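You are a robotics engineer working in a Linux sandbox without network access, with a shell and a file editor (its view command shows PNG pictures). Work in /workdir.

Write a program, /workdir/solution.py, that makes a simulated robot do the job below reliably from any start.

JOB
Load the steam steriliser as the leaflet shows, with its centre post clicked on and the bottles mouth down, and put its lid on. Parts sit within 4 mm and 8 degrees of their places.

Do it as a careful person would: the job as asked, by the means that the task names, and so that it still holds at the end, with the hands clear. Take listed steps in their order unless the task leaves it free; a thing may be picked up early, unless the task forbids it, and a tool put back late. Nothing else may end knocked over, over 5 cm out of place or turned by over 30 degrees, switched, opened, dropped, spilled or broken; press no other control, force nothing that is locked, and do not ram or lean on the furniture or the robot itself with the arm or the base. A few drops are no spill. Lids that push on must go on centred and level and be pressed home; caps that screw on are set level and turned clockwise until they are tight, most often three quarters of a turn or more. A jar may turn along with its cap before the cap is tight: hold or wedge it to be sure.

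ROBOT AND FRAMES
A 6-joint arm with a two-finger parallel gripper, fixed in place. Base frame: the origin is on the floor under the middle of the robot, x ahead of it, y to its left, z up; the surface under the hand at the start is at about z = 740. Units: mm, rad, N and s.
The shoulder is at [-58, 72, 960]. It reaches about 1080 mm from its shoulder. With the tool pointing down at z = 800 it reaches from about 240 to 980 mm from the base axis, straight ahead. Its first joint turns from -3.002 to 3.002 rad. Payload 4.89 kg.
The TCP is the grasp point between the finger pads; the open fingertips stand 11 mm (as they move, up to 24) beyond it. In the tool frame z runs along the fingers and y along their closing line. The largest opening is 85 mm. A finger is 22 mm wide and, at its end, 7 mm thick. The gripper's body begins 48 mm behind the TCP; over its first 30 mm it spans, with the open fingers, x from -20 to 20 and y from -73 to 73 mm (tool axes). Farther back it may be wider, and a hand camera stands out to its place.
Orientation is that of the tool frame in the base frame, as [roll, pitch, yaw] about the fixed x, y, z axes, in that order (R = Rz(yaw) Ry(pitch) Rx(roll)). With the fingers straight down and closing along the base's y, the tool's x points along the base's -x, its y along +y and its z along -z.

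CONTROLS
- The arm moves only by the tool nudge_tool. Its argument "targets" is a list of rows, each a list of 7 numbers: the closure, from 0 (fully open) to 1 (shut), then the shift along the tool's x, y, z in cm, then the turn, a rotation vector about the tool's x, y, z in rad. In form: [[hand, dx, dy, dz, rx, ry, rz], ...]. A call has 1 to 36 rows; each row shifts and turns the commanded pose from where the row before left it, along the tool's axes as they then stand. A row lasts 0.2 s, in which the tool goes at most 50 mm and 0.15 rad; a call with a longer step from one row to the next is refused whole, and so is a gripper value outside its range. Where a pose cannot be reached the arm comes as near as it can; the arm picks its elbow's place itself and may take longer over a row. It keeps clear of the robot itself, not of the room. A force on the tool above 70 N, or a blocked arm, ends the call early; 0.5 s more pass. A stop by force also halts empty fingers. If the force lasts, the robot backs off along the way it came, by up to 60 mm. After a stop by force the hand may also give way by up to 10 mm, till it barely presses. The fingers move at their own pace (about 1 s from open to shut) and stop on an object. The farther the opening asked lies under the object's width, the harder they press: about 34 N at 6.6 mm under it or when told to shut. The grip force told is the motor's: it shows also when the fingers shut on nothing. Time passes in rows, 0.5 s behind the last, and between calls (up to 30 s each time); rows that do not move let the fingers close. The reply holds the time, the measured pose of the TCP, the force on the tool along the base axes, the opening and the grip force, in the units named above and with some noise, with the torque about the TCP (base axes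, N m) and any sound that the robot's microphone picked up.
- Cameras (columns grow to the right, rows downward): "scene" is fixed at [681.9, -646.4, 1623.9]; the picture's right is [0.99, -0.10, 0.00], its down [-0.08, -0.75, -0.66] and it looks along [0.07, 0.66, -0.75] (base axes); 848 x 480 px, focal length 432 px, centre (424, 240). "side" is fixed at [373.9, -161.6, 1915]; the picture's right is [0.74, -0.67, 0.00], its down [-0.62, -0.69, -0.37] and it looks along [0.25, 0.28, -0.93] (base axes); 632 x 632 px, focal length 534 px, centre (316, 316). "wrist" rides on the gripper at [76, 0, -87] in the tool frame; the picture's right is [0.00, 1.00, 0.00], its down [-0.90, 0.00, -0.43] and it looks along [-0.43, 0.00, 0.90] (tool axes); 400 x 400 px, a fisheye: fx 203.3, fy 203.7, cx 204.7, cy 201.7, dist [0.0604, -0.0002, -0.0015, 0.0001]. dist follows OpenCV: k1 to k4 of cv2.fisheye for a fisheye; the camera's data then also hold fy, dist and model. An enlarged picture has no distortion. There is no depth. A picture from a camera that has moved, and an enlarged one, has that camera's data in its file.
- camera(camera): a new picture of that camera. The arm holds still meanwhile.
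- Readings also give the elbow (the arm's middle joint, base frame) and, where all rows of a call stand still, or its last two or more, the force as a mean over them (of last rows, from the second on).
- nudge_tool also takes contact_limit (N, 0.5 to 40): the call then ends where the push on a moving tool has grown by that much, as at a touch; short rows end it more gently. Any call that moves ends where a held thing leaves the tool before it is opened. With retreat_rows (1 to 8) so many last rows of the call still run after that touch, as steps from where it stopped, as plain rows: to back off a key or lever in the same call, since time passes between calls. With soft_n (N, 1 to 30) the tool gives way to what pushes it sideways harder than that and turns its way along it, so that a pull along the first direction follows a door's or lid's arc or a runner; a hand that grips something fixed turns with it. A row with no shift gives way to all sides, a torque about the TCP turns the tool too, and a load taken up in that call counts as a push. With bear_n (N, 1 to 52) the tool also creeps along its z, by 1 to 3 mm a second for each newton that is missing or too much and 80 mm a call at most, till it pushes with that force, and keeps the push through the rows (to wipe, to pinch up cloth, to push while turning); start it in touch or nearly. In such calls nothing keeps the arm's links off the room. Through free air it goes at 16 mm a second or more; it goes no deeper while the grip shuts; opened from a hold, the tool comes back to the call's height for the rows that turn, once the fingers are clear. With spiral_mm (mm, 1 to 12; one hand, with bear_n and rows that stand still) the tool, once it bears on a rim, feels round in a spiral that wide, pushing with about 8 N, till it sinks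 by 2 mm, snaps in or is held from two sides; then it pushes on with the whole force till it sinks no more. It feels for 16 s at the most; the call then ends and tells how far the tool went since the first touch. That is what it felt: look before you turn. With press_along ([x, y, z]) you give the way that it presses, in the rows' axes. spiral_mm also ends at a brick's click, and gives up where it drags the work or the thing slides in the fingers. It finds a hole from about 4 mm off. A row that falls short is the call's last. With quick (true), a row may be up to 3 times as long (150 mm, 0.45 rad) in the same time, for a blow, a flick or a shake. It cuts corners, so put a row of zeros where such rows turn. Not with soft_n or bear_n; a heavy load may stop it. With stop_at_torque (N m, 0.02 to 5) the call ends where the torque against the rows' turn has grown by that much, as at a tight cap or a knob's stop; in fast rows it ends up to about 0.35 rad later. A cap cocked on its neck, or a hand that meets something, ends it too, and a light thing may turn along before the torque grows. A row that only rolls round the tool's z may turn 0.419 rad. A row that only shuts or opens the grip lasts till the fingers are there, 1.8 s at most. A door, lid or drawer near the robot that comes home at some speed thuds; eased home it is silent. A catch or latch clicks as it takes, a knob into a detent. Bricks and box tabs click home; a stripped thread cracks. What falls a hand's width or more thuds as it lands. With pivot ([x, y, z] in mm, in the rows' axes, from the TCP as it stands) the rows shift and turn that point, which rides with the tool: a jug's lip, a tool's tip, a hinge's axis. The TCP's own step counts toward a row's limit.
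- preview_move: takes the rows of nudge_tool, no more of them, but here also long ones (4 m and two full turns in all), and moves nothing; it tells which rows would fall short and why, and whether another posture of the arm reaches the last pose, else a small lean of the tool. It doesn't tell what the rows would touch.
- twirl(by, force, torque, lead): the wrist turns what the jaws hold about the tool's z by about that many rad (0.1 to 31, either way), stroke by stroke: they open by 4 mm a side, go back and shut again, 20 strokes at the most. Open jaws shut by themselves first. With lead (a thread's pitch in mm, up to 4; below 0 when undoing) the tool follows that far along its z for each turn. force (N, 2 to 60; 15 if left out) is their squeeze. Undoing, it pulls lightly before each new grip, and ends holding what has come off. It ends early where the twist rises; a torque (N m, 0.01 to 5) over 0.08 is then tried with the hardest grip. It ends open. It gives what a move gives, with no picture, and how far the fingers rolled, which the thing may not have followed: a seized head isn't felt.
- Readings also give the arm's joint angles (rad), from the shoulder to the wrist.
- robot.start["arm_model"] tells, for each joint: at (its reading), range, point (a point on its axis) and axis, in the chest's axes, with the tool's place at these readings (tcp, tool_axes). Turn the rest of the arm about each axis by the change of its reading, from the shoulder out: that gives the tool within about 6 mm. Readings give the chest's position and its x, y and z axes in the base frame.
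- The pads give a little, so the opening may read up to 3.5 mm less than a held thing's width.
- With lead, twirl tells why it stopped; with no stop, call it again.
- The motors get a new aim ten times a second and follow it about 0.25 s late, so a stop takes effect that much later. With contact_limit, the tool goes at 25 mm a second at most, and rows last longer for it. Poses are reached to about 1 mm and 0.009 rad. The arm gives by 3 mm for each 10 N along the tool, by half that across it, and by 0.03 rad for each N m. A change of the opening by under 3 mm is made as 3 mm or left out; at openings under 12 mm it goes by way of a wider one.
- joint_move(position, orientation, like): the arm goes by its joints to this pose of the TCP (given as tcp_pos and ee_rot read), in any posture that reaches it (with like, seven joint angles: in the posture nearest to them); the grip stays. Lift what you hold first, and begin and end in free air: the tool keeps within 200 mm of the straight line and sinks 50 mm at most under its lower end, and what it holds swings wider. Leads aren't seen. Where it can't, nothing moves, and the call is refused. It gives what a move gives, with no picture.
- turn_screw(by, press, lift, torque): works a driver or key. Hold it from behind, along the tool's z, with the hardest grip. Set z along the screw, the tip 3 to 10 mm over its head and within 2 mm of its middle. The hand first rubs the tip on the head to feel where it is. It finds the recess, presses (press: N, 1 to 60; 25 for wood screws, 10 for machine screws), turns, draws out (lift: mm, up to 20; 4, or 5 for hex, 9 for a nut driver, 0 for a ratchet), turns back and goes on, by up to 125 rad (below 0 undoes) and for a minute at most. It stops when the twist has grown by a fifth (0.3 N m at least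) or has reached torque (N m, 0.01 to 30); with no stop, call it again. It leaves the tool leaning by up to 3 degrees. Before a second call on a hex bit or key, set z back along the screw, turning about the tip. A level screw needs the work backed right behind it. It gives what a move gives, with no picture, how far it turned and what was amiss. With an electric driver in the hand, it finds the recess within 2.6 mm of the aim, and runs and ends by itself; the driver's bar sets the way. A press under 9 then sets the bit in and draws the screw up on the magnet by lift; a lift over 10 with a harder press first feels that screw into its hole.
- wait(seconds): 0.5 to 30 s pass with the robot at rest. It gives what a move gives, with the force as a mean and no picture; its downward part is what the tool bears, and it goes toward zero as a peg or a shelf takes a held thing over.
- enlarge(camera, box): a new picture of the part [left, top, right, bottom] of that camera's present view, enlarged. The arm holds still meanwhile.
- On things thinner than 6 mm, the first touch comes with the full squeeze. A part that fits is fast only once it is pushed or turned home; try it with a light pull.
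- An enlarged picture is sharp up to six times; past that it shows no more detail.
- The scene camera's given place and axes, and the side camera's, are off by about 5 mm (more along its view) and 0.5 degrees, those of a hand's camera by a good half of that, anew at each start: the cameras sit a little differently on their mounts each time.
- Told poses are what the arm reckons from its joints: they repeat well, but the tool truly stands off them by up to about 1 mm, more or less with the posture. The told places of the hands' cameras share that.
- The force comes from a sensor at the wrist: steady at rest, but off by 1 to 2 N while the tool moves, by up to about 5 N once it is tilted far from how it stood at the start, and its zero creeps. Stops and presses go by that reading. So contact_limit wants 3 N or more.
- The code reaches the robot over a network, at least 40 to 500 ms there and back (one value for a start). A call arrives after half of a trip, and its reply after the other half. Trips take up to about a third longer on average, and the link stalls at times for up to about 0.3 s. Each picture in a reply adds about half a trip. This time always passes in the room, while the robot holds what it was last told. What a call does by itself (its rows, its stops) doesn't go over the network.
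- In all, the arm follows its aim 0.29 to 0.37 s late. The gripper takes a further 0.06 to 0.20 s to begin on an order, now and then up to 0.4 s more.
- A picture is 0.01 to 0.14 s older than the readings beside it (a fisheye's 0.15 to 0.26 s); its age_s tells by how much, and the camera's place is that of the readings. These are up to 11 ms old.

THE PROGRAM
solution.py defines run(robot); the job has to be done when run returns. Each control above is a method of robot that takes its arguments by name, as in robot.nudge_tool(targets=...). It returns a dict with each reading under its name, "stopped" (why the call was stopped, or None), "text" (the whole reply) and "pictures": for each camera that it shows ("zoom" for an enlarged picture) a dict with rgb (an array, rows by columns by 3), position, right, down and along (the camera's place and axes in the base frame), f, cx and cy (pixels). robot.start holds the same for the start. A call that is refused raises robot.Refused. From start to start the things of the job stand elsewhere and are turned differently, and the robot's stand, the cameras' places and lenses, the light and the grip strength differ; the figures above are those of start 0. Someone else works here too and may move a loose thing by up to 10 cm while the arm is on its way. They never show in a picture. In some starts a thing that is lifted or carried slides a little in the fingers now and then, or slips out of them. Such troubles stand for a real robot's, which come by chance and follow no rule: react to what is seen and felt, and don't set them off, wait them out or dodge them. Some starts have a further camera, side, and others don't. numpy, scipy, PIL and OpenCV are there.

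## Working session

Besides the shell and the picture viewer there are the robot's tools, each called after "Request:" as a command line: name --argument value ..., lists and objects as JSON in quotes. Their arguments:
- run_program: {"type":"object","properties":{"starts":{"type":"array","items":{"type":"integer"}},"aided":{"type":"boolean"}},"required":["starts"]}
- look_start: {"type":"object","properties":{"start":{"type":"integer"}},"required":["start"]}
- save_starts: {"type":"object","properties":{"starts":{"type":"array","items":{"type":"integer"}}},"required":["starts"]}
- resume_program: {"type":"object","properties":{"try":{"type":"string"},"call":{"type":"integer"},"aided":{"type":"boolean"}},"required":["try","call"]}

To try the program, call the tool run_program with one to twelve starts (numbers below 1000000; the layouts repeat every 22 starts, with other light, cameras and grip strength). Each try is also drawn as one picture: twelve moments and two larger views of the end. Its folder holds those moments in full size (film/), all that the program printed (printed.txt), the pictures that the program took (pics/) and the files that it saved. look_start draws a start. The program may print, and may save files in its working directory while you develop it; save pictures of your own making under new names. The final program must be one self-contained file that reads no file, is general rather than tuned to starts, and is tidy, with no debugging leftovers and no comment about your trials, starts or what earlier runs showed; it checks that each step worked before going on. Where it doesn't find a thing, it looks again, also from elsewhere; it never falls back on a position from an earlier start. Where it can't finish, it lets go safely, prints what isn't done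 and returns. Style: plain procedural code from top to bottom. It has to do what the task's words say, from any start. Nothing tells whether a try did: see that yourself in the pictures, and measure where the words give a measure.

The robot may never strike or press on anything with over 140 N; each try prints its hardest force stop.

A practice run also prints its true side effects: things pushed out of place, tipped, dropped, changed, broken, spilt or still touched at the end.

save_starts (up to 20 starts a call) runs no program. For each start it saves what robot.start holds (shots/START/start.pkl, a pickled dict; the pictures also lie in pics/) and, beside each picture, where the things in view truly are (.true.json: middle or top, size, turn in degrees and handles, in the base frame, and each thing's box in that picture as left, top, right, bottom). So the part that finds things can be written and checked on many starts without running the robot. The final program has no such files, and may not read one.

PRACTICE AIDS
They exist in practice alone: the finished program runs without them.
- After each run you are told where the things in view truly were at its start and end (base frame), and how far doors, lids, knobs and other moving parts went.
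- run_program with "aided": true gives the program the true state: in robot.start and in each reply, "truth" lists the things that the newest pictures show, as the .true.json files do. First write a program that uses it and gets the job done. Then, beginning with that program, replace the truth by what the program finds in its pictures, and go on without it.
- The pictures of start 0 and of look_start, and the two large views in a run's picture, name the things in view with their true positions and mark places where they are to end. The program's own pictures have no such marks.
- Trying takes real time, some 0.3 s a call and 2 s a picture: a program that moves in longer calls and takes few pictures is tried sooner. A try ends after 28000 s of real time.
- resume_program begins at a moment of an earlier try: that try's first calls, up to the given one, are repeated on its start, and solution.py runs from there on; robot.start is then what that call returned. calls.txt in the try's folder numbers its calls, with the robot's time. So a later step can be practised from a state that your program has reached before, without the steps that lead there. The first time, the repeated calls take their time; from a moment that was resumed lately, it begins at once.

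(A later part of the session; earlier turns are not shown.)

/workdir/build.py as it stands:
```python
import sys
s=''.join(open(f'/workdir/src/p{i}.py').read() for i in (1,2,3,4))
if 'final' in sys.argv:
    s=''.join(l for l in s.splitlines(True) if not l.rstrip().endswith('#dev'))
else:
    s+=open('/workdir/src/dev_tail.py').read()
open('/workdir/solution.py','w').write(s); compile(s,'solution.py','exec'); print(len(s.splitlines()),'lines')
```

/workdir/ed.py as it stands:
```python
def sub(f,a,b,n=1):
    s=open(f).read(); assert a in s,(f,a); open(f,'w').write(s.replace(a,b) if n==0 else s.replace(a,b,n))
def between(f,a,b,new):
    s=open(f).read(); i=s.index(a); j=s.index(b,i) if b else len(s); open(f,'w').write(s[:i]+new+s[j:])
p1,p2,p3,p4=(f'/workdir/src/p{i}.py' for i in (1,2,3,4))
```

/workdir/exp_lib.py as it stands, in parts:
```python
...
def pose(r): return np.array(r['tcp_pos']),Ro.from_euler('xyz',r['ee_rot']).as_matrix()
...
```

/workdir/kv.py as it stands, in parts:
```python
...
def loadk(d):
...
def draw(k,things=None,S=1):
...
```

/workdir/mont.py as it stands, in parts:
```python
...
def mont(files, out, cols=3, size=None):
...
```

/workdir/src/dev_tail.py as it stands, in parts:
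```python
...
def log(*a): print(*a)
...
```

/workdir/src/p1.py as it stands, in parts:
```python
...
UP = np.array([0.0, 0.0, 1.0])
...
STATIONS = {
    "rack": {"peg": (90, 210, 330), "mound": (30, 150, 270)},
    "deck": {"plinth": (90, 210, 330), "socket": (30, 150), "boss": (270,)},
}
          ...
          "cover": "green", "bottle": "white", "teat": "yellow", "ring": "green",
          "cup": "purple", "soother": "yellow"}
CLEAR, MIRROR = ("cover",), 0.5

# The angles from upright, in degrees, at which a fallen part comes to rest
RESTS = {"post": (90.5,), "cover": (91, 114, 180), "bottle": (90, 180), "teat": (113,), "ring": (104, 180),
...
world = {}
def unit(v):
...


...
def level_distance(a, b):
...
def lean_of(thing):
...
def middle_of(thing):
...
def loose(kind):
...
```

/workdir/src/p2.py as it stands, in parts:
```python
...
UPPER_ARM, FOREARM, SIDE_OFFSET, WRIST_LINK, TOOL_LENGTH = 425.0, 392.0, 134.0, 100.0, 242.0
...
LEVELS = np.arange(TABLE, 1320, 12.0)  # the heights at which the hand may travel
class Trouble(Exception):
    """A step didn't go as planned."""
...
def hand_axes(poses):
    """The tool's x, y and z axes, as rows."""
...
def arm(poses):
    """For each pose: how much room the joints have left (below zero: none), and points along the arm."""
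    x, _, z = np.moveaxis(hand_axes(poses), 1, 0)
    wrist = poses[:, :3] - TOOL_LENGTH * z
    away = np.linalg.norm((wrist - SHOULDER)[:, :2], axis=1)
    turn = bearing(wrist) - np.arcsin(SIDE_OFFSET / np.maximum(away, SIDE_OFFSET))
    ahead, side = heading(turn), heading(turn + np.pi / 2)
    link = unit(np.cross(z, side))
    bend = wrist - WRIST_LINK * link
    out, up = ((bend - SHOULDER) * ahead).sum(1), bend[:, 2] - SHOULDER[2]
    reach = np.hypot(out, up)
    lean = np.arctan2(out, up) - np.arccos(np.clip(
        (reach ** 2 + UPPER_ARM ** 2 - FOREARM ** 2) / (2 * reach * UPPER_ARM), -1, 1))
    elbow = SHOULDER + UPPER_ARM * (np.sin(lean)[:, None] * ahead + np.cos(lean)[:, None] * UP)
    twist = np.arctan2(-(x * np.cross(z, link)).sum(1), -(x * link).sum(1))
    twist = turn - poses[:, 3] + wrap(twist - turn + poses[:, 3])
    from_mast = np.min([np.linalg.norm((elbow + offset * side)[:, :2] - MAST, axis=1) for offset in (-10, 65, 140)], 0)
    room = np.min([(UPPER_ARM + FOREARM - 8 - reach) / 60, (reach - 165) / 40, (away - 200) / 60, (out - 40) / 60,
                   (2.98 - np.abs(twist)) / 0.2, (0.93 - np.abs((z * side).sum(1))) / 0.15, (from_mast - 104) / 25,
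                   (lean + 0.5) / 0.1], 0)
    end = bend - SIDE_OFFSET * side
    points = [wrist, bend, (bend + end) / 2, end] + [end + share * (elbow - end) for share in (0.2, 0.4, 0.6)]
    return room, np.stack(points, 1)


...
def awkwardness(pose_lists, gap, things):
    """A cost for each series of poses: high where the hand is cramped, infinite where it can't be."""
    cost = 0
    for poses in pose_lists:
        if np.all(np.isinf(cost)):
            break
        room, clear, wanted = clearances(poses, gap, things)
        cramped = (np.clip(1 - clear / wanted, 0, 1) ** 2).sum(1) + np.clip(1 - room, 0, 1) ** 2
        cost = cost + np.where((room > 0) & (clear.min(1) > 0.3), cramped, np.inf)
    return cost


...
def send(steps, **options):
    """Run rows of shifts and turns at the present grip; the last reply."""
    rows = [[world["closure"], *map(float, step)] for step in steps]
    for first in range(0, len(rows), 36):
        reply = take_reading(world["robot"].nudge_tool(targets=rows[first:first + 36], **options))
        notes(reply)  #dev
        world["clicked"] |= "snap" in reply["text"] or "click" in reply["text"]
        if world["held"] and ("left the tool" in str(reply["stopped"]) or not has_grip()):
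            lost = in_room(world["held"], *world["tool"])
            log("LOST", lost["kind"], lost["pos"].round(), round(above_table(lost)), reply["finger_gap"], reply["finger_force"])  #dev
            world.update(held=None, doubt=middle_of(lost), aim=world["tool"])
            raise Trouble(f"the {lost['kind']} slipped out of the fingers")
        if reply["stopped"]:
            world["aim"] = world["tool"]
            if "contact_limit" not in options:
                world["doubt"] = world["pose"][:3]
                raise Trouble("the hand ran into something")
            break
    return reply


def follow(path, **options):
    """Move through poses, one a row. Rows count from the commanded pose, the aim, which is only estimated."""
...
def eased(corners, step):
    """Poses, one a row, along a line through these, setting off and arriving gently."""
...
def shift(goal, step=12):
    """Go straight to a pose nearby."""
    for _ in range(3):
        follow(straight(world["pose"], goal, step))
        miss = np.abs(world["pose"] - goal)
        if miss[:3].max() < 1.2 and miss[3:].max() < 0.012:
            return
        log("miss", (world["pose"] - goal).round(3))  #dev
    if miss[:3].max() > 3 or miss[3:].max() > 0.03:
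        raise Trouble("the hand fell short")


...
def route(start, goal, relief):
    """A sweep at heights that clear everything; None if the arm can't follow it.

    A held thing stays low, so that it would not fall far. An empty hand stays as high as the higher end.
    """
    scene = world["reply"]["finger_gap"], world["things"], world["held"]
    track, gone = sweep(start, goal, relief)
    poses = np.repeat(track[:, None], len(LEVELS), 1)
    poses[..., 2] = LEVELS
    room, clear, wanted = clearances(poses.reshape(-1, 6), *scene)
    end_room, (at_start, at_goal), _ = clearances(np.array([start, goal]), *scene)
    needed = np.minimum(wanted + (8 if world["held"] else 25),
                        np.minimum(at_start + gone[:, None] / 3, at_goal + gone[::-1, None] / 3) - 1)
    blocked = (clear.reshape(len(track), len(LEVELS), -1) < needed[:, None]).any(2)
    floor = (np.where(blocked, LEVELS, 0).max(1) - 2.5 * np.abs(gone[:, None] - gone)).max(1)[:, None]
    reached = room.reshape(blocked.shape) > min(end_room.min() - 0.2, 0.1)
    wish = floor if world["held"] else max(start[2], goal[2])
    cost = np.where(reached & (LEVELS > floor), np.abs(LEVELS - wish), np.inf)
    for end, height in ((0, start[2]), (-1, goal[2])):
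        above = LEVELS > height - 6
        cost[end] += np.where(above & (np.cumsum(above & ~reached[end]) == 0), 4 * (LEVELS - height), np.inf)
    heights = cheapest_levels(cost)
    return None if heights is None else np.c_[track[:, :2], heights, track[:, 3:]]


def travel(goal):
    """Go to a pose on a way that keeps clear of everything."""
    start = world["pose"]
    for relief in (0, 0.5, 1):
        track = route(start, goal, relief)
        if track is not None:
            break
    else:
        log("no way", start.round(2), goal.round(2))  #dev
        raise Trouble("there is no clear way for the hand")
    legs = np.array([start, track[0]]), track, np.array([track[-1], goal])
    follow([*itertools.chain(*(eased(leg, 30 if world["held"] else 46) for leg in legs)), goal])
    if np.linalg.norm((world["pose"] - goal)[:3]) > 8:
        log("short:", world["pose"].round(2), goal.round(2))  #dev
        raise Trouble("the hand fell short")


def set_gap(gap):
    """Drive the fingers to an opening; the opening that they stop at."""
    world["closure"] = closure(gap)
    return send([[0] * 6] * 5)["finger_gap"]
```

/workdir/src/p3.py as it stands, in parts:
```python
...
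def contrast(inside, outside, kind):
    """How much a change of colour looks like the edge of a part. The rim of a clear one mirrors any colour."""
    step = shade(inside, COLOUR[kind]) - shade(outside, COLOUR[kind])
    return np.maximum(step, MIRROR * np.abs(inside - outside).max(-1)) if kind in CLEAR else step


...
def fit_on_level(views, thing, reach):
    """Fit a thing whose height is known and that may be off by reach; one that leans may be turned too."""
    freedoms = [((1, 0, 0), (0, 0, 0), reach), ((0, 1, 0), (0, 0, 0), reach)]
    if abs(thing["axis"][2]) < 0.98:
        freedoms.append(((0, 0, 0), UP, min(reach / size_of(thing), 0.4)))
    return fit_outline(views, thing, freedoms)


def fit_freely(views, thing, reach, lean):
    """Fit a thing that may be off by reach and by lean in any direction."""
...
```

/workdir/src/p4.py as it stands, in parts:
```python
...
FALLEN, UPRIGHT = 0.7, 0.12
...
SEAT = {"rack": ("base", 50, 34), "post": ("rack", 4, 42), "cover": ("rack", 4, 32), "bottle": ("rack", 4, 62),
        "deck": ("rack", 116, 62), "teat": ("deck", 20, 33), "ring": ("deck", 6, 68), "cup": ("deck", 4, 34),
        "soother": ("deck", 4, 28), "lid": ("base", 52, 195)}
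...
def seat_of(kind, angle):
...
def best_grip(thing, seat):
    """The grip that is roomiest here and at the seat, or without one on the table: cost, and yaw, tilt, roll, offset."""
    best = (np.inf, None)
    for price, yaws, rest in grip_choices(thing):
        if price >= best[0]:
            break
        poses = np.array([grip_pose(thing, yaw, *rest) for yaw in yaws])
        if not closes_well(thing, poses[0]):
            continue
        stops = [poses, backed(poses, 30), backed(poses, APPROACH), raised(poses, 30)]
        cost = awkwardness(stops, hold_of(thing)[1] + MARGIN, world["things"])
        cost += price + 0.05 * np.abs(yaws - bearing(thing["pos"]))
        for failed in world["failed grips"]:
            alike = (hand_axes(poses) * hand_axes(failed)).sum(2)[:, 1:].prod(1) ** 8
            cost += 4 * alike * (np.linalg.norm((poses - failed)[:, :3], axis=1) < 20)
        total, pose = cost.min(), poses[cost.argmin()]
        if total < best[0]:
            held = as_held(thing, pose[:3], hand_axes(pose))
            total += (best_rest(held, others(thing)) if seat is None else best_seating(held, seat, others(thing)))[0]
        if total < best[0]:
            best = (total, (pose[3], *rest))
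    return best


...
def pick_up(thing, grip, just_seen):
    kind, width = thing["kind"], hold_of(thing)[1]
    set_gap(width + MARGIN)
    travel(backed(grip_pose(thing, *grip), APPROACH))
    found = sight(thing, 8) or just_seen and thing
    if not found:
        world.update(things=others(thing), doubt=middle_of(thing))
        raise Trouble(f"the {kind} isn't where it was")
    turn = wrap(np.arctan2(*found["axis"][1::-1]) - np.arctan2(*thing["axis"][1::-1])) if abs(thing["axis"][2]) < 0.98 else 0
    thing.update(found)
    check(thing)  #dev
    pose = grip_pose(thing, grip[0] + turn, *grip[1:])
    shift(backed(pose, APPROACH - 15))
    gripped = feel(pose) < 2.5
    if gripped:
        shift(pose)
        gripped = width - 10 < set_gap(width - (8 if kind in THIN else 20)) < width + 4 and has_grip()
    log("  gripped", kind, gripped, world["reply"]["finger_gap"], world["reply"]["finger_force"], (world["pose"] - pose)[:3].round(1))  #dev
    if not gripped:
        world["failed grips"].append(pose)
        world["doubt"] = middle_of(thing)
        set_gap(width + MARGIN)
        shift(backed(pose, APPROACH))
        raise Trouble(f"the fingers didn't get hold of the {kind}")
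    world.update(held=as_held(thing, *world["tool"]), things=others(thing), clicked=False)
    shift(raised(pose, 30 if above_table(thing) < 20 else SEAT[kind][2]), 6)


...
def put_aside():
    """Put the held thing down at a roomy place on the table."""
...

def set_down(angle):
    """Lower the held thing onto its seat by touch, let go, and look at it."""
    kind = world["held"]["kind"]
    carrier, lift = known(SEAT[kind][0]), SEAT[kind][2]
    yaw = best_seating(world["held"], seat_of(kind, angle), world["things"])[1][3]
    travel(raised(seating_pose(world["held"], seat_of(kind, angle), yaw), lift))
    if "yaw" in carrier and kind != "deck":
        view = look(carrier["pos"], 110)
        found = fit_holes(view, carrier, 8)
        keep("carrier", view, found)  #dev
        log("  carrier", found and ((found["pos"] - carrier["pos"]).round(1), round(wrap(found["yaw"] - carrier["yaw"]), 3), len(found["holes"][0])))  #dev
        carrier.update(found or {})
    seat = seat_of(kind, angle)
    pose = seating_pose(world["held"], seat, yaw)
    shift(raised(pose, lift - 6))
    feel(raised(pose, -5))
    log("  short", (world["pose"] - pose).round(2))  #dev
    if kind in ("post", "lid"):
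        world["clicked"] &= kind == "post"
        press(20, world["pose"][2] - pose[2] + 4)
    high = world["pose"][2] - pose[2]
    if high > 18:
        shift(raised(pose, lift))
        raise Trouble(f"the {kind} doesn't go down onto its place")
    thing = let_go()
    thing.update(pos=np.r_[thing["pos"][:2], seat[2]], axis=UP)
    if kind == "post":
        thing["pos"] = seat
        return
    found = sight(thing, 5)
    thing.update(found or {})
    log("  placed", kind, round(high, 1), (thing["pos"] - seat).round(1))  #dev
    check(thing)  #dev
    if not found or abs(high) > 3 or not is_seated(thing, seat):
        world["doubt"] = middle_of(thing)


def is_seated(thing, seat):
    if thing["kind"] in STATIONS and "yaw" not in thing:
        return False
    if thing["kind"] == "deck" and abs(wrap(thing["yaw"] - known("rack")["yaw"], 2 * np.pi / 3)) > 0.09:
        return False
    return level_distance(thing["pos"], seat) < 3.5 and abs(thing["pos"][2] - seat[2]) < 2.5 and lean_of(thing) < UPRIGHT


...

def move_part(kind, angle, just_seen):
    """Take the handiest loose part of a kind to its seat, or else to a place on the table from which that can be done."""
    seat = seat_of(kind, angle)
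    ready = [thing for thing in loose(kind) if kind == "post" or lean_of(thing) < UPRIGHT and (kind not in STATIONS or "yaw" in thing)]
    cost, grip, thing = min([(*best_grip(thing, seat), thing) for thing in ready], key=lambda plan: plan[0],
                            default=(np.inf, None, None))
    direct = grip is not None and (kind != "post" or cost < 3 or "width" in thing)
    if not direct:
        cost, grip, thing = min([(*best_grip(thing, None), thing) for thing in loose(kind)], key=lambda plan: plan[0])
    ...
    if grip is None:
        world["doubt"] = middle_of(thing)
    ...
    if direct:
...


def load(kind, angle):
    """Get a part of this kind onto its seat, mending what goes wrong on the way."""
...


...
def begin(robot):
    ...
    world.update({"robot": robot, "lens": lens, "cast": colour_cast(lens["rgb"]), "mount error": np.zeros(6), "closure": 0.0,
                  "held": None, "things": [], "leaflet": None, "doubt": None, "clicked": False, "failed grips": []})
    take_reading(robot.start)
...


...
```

```bash
cd /workdir && python3 - <<'E'
from ed import *
sub(p1,'CLEAR, MIRROR = ("cover",), 0.5\n\n','\n')
sub(p1,'"soother": "yellow"}\n\n\n','"soother": "yellow"}\n\n') if '"soother": "yellow"}\n\n\n' in open(p1).read() else 0
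sub(p3,'The rim of a clear one mirrors any colour.','The rim of a cover mirrors any colour.')
sub(p3,'np.maximum(step, MIRROR * np.abs(inside - outside).max(-1)) if kind in CLEAR else step','np.maximum(step, 0.4 * np.abs(inside - outside).max(-1)) if kind == "cover" else step')
sub(p4,'"ring": ("deck", 6, 68)','"ring": ("deck", 5.5, 68)')
sub(p2,'''    room = np.min([(UPPER_ARM + FOREARM - 8 - reach) / 60, (reach - 165) / 40, (away - 200) / 60, (out - 40) / 60,
                   (2.98 - np.abs(twist)) / 0.2, (0.93 - np.abs((z * side).sum(1))) / 0.15, (from_mast - 104) / 25,
                   (lean + 0.5) / 0.1], 0)''','''    sideways = (z * side).sum(1)
    room = np.min([(UPPER_ARM + FOREARM - 8 - reach) / 60, (reach - 165) / 40, (away - 200) / 60, (out - 40) / 60,
                   (2.98 - np.abs(twist)) / 0.2, (0.93 - sideways) / 0.15, (0.76 + sideways) / 0.15,
                   (from_mast - 116) / 25, (lean + 0.4) / 0.1], 0)''')
sub(p2,'''    reached = room.reshape(blocked.shape) > min(end_room.min() - 0.2, 0.1)
''','''    room = room.reshape(blocked.shape)
    reached = room > min(end_room.min() - 0.2, 0.1)
''')
sub(p2,'np.abs(LEVELS - wish), np.inf)','np.abs(LEVELS - wish) + 200 * np.maximum(1 - room, 0), np.inf)')
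sub(p2,'''    """A cost for each series of poses: high where the hand is cramped, infinite where it can't be."""''',
'''    """A cost for each series of poses: high where the hand is cramped or has failed, infinite where it can't be."""''')
sub(p2,'''        cost = cost + np.where((room > 0)''','''        for failed in world["failures"]:
            alike = (hand_axes(poses) * hand_axes(failed)).sum(2)[:, 1:].prod(1) ** 8
            cramped += 4 * alike * (np.linalg.norm((poses - failed)[:, :3], axis=1) < 15)
        cost = cost + np.where((room > 0)''')
between(p2,'def travel(','def set_gap','''def travel(goal):
    """Go to a pose on a way that keeps clear of everything."""
    start = world["pose"]
    for relief in (0, 0.5, 1):
        track = route(start, goal, relief)
        if track is not None:
            legs = np.array([start, track[0]]), track, np.array([track[-1], goal])
            follow([*itertools.chain(*(eased(leg, 30 if world["held"] else 46) for leg in legs)), goal])
            break
    if np.linalg.norm((world["pose"] - goal)[:3]) > 8 or np.abs(world["pose"] - goal)[3:].max() > 0.2:
        log("short:", track is None, start.round(2), world["pose"].round(2), goal.round(2))  #dev
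        world["failures"].append(goal)
        raise Trouble("the hand didn't get where it should")


''')
sub(p2,'''        raise Trouble("the hand fell short")''','''        world["failures"].append(goal)
        raise Trouble("the hand fell short")''')
sub(p4,'''        for failed in world["failed grips"]:
            alike = (hand_axes(poses) * hand_axes(failed)).sum(2)[:, 1:].prod(1) ** 8
            cost += 4 * alike * (np.linalg.norm((poses - failed)[:, :3], axis=1) < 20)
''','')
sub(p4,'world["failed grips"].append(pose)','world["failures"].append(pose)')
sub(p4,'"failed grips": []','"failures": []')
sub(p4,'''def set_down(angle):
    """Lower the held thing onto its seat by touch, let go, and look at it."""''','''def feel_round(radius):
    """Bear down lightly and circle till the held thing sinks."""
    reply = send([[0] * 6] * 3, bear_n=10, spiral_mm=radius, press_along=list(world["tool"][1] @ -UP))
    log("  spiral", reply["stopped"], reply["force"])  #dev


def set_down(angle, again):
    """Lower the held thing onto its seat by touch, let go, and look at it.

    It touches a little early if it has slid in the fingers, but also if it has caught on an edge.
    """''')
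sub(p4,'''    if kind in ("post", "lid"):
        world["clicked"] &=''','''    if world["pose"][2] - pose[2] > (3.5 if again or kind == "ring" else 15):
        feel_round(7 if kind == "post" else 4)
        log("  short", (world["pose"] - pose).round(2))  #dev
    if kind in ("post", "lid"):
        world["clicked"] &=''')
sub(p4,'''    if high > 18:
''','''    if high > 18:
        world["failures"].append(pose)
''')
sub(p4,'abs(high) > 3 or','abs(high) > 3.5 or')
sub(p4,'abs(thing["pos"][2] - seat[2]) < 2.5','abs(thing["pos"][2] - seat[2]) < 4')
sub(p2,'''            if "contact_limit" not in options:''','''            if not options:''')
between(p4,'def move_part(','def load(','''def move_part(kind, angle, again):
    """Take a loose part of a kind to its seat, or else to a place on the table from which that can be done.

    One that lies askew in the steriliser goes first, otherwise the handiest.
    """
    seat = seat_of(kind, angle)
    things = [thing for thing in loose(kind) if level_distance(middle_of(thing), world["centre"]) < 108] or loose(kind)
    ready = [thing for thing in things
             if kind == "post" or lean_of(thing) < UPRIGHT and (kind not in STATIONS or "yaw" in thing)]
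    cost, grip, thing = min([(*best_grip(thing, seat), thing) for thing in ready], key=lambda plan: plan[0],
                            default=(np.inf, None, None))
    direct = grip is not None and (kind != "post" or cost < 3 or "width" in thing)
    if not direct:
        cost, grip, thing = min([(*best_grip(thing, None), thing) for thing in things], key=lambda plan: plan[0])
    log(kind, angle, "direct" if direct else "aside", round(cost, 1), grip is not None and np.round(grip, 2), world["reply"]["t"])  #dev
    if grip is None:
        world["doubt"] = middle_of(thing)
        raise Trouble(f"the fingers have no room round the {kind}")
    pick_up(thing, grip, again)
    if direct:
        set_down(angle, again)
    else:
        put_aside()


''')
E
python3 build.py; grep -B3 -A9 "isn't where" runs/014_start2/log.txt | grep -v truth | cut -c1-110;  grep -B2 -A14 "slipped" runs/014_start11/log.txt | grep -v truth | cut -c1-110
```

```text
1705 lines
miss [ 0.642  0.107 -2.178 -0.001 -0.012 -0.004]
cover 30 direct 0.6 [0.74 0.15 0.   0.  ] 291.1
  sight cover [-0.3  4.7  0. ] 0.05 1.0
the cover isn't where it was; trying again
   refit cup [1.2 1.4 0. ] 0.96 1.0
   fit cover [586. 506. 764.] 0 0 0.87 [1, 1, 1]
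found cover [586. 506. 764.] 0 0
cover 30 direct 0.6 [1.22 0.15 0.   0.  ] 326.6
  sight cover [2.4 0.4 0. ] 0.91 1.0
  gripped cover True 49.7 13.7 [ 0.4 -0.1  0.9]
  carrier (array([-1.9, -0.1,  0. ]), np.float64(0.001), 8)
--
  placed soother -1.2 [ 0.2 -0.4  0. ]
lid None direct 4.6 [0.13 1.05 0.   0.  ] 1071.6
  sight lid [-1.  -3.7  0. ] 0.41 1.0
the lid isn't where it was; trying again
   fit lid [1131.  134.  939.] 0 1 0.94 [1, 1, 1]
found lid [1131.  134.  939.] 0 1
lid None direct 4.6 [0.12 1.05 0.   0.  ] 1109.5
  sight lid [-0.7 -2.   0. ] 0.77 1.0
  gripped lid True 34.1 35.5 [0.5 0.3 0.3]
  short [ 1.86  1.72 12.61  0.    0.    0.  ]
   press -1.5 0.4
  NOTE 155.8 stopped in row 10: the held thing left the tool
LOST rack [543. 187. 828.] 87 0.0 34.5
the rack slipped out of the fingers; trying again
   refit cover [0.2 1.3 0. ] 0.87 1.0
   fit rack [499. 197. 742.] 0 0 0.94 [1, 1, 1]
found rack [499. 197. 742.] 0 0
  sight base [0.1 0.1 0. ] 1.0 1.0
rack None direct 0.0 [0.42 0.   0.   0.  ] 198.6
  gripped rack True 18.0 42.3 [-0.3 -0.2  0.2]
  short [ 0.1  -0.52 -0.2   0.    0.    0.  ]
  placed rack -0.2 [-0.6 -0.3  0. ]
post None direct 0.1 [ 1.32 -0.6   0.    0.  ] 235.3
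  sight post [-1.3  1.5  0. ] 1.0 1.0
```

```bash
cd /workdir && grep -h "sight lid\|sight post" runs/01[34]_start*/log.txt | awk '{printf "%s %s; ", $2, $(NF-1)}'; cat > t25.py <<'E'
import sys; sys.argv=['x']
exec(open('kv.py').read().split("if __name__")[0])
ims=[]
for d,kind in (('014_start2','lid'),('013_start14','post'),('014_start11','teat')):
    ims+=[draw(k) for k in loadk('runs/'+d) if k['tag']=='sight' and k['thing'] and k['thing']['kind']==kind and (kind!='teat' or k['thing']['support']<0.55)][:3]
mont(ims,'tmp/s.png',3,330)
E
python3 t25.py && echo ok
```

```text
post 0.2; post 0.84; lid 0.79; lid 0.99; post 1.0; lid 0.78; lid 0.86; post 0.99; lid 0.77; lid 0.77; post 1.0; post 0.78; post 0.9; post 1.0; lid 0.74; lid 0.78; post 0.88; post 0.99; post 0.93; lid 0.41; lid 0.77; lid 0.51; post 1.0; lid 0.89; lid 0.99; post 0.81; lid 0.7; lid 1.0; ok
```

View /workdir/tmp/s.png

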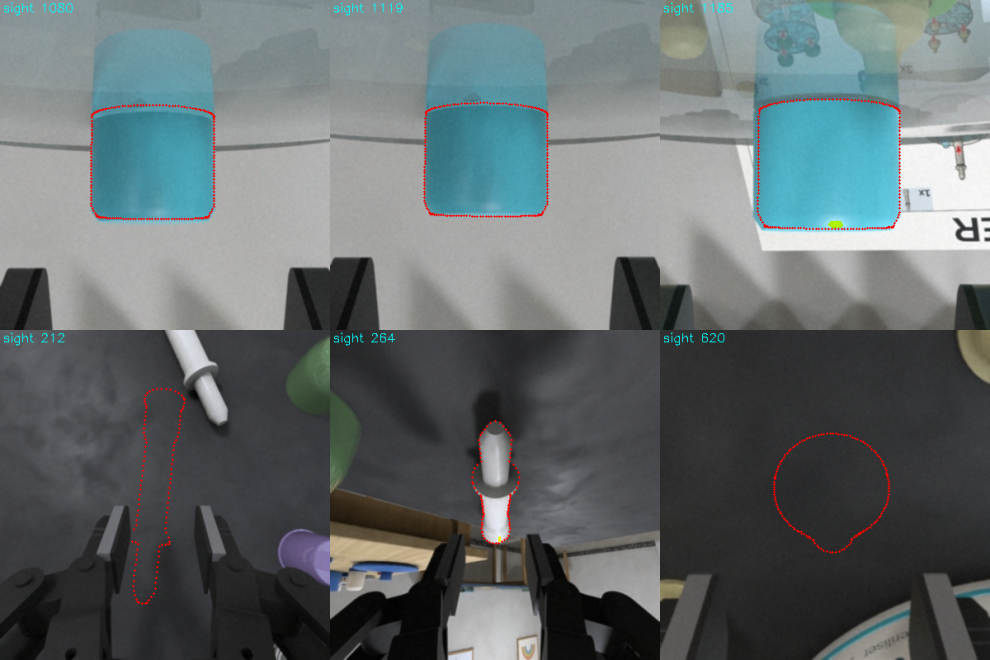

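```bash
cd /workdir && python3 - <<'E'
from ed import *
sub(p3,'''    """Fit a thing whose height is known and that may be off by reach; one that leans may be turned too."""
    freedoms = [((1, 0, 0), (0, 0, 0), reach), ((0, 1, 0), (0, 0, 0), reach)]
''','''    """Fit a thing whose height is known and that may be off by reach; one that leans may be turned too.

    Seen from the side, its height has to give a little.
    """
    freedoms = [((1, 0, 0), (0, 0, 0), reach), ((0, 1, 0), (0, 0, 0), reach)]
    if unit(views[0]["eye"] - middle_of(thing))[2] < 0.3:
        freedoms.append((UP, (0, 0, 0), 2))
''')
E
python3 build.py; cat > t25.py <<'E'
import sys,glob; sys.argv=['x']
exec(open('kv.py').read().split("if __name__")[0])
for d in sorted(glob.glob('runs/01[34]_start*')):
    for k in loadk(d):
        if k['tag']=='sight' and k['thing'] and k['thing']['kind']=='lid':
            T=[x for x in k['truth'] if x['name'].endswith('lid')][0]; t=k['thing']
            f=fit_on_level([k['view']],{**t,'pos':t['pos']+[2,-2,0]},8); c=np.array(T['centre'])-105.5*UP
            g=unit(k['view']['eye']-middle_of(t))[2]
            if g<0.5: print(d[-7:],round(g,2),(t['pos']-c).round(1),round(t['support'],2),(f['pos']-c).round(1),round(f['support'],2))
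E
python3 t25.py
```

```text
1710 lines
start11 0.24 [ 0.5 -1.5  0.5] 0.78 [-1.  -1.3  1. ] 0.91
start11 0.24 [ 0.1 -0.5  0.5] 0.86 [-0.9 -0.9  0.8] 1.0
start12 0.26 [1.3 0.3 0.5] 0.77 [-0.5 -0.2  1.1] 0.98
start12 0.26 [1.  0.7 0.5] 0.77 [-0.7 -0.2  1.1] 1.0
start16 0.24 [2.5 1.1 0.5] 0.74 [0.3 0.6 1.2] 0.97
start16 0.23 [2.  0.8 0.5] 0.78 [ 0.2 -0.   1.1] 1.0
_start2 0.12 [-2.3  0.5  0.5] 0.41 [-2.3  0.5  1.6] 0.75
_start2 0.11 [-2.7  0.6  1.6] 0.77 [-2.6  0.6  1.7] 0.75
_start2 0.11 [2.6 2.  0.5] 0.51 [-0.6  0.3  1.3] 1.0
_start5 0.26 [0.1 0.6 0.5] 0.89 [-0.8  0.6  0.8] 0.94
_start5 0.26 [-1.3 -0.   0.5] 0.99 [-1.1  0.   0.4] 0.98
_start6 0.1 [-1.7  1.2  0.5] 0.7 [-1.6  1.2  0.3] 0.73
_start6 0.1 [-0.5  0.8  0.5] 1.0 [-1.   0.7  0.6] 1.0
```

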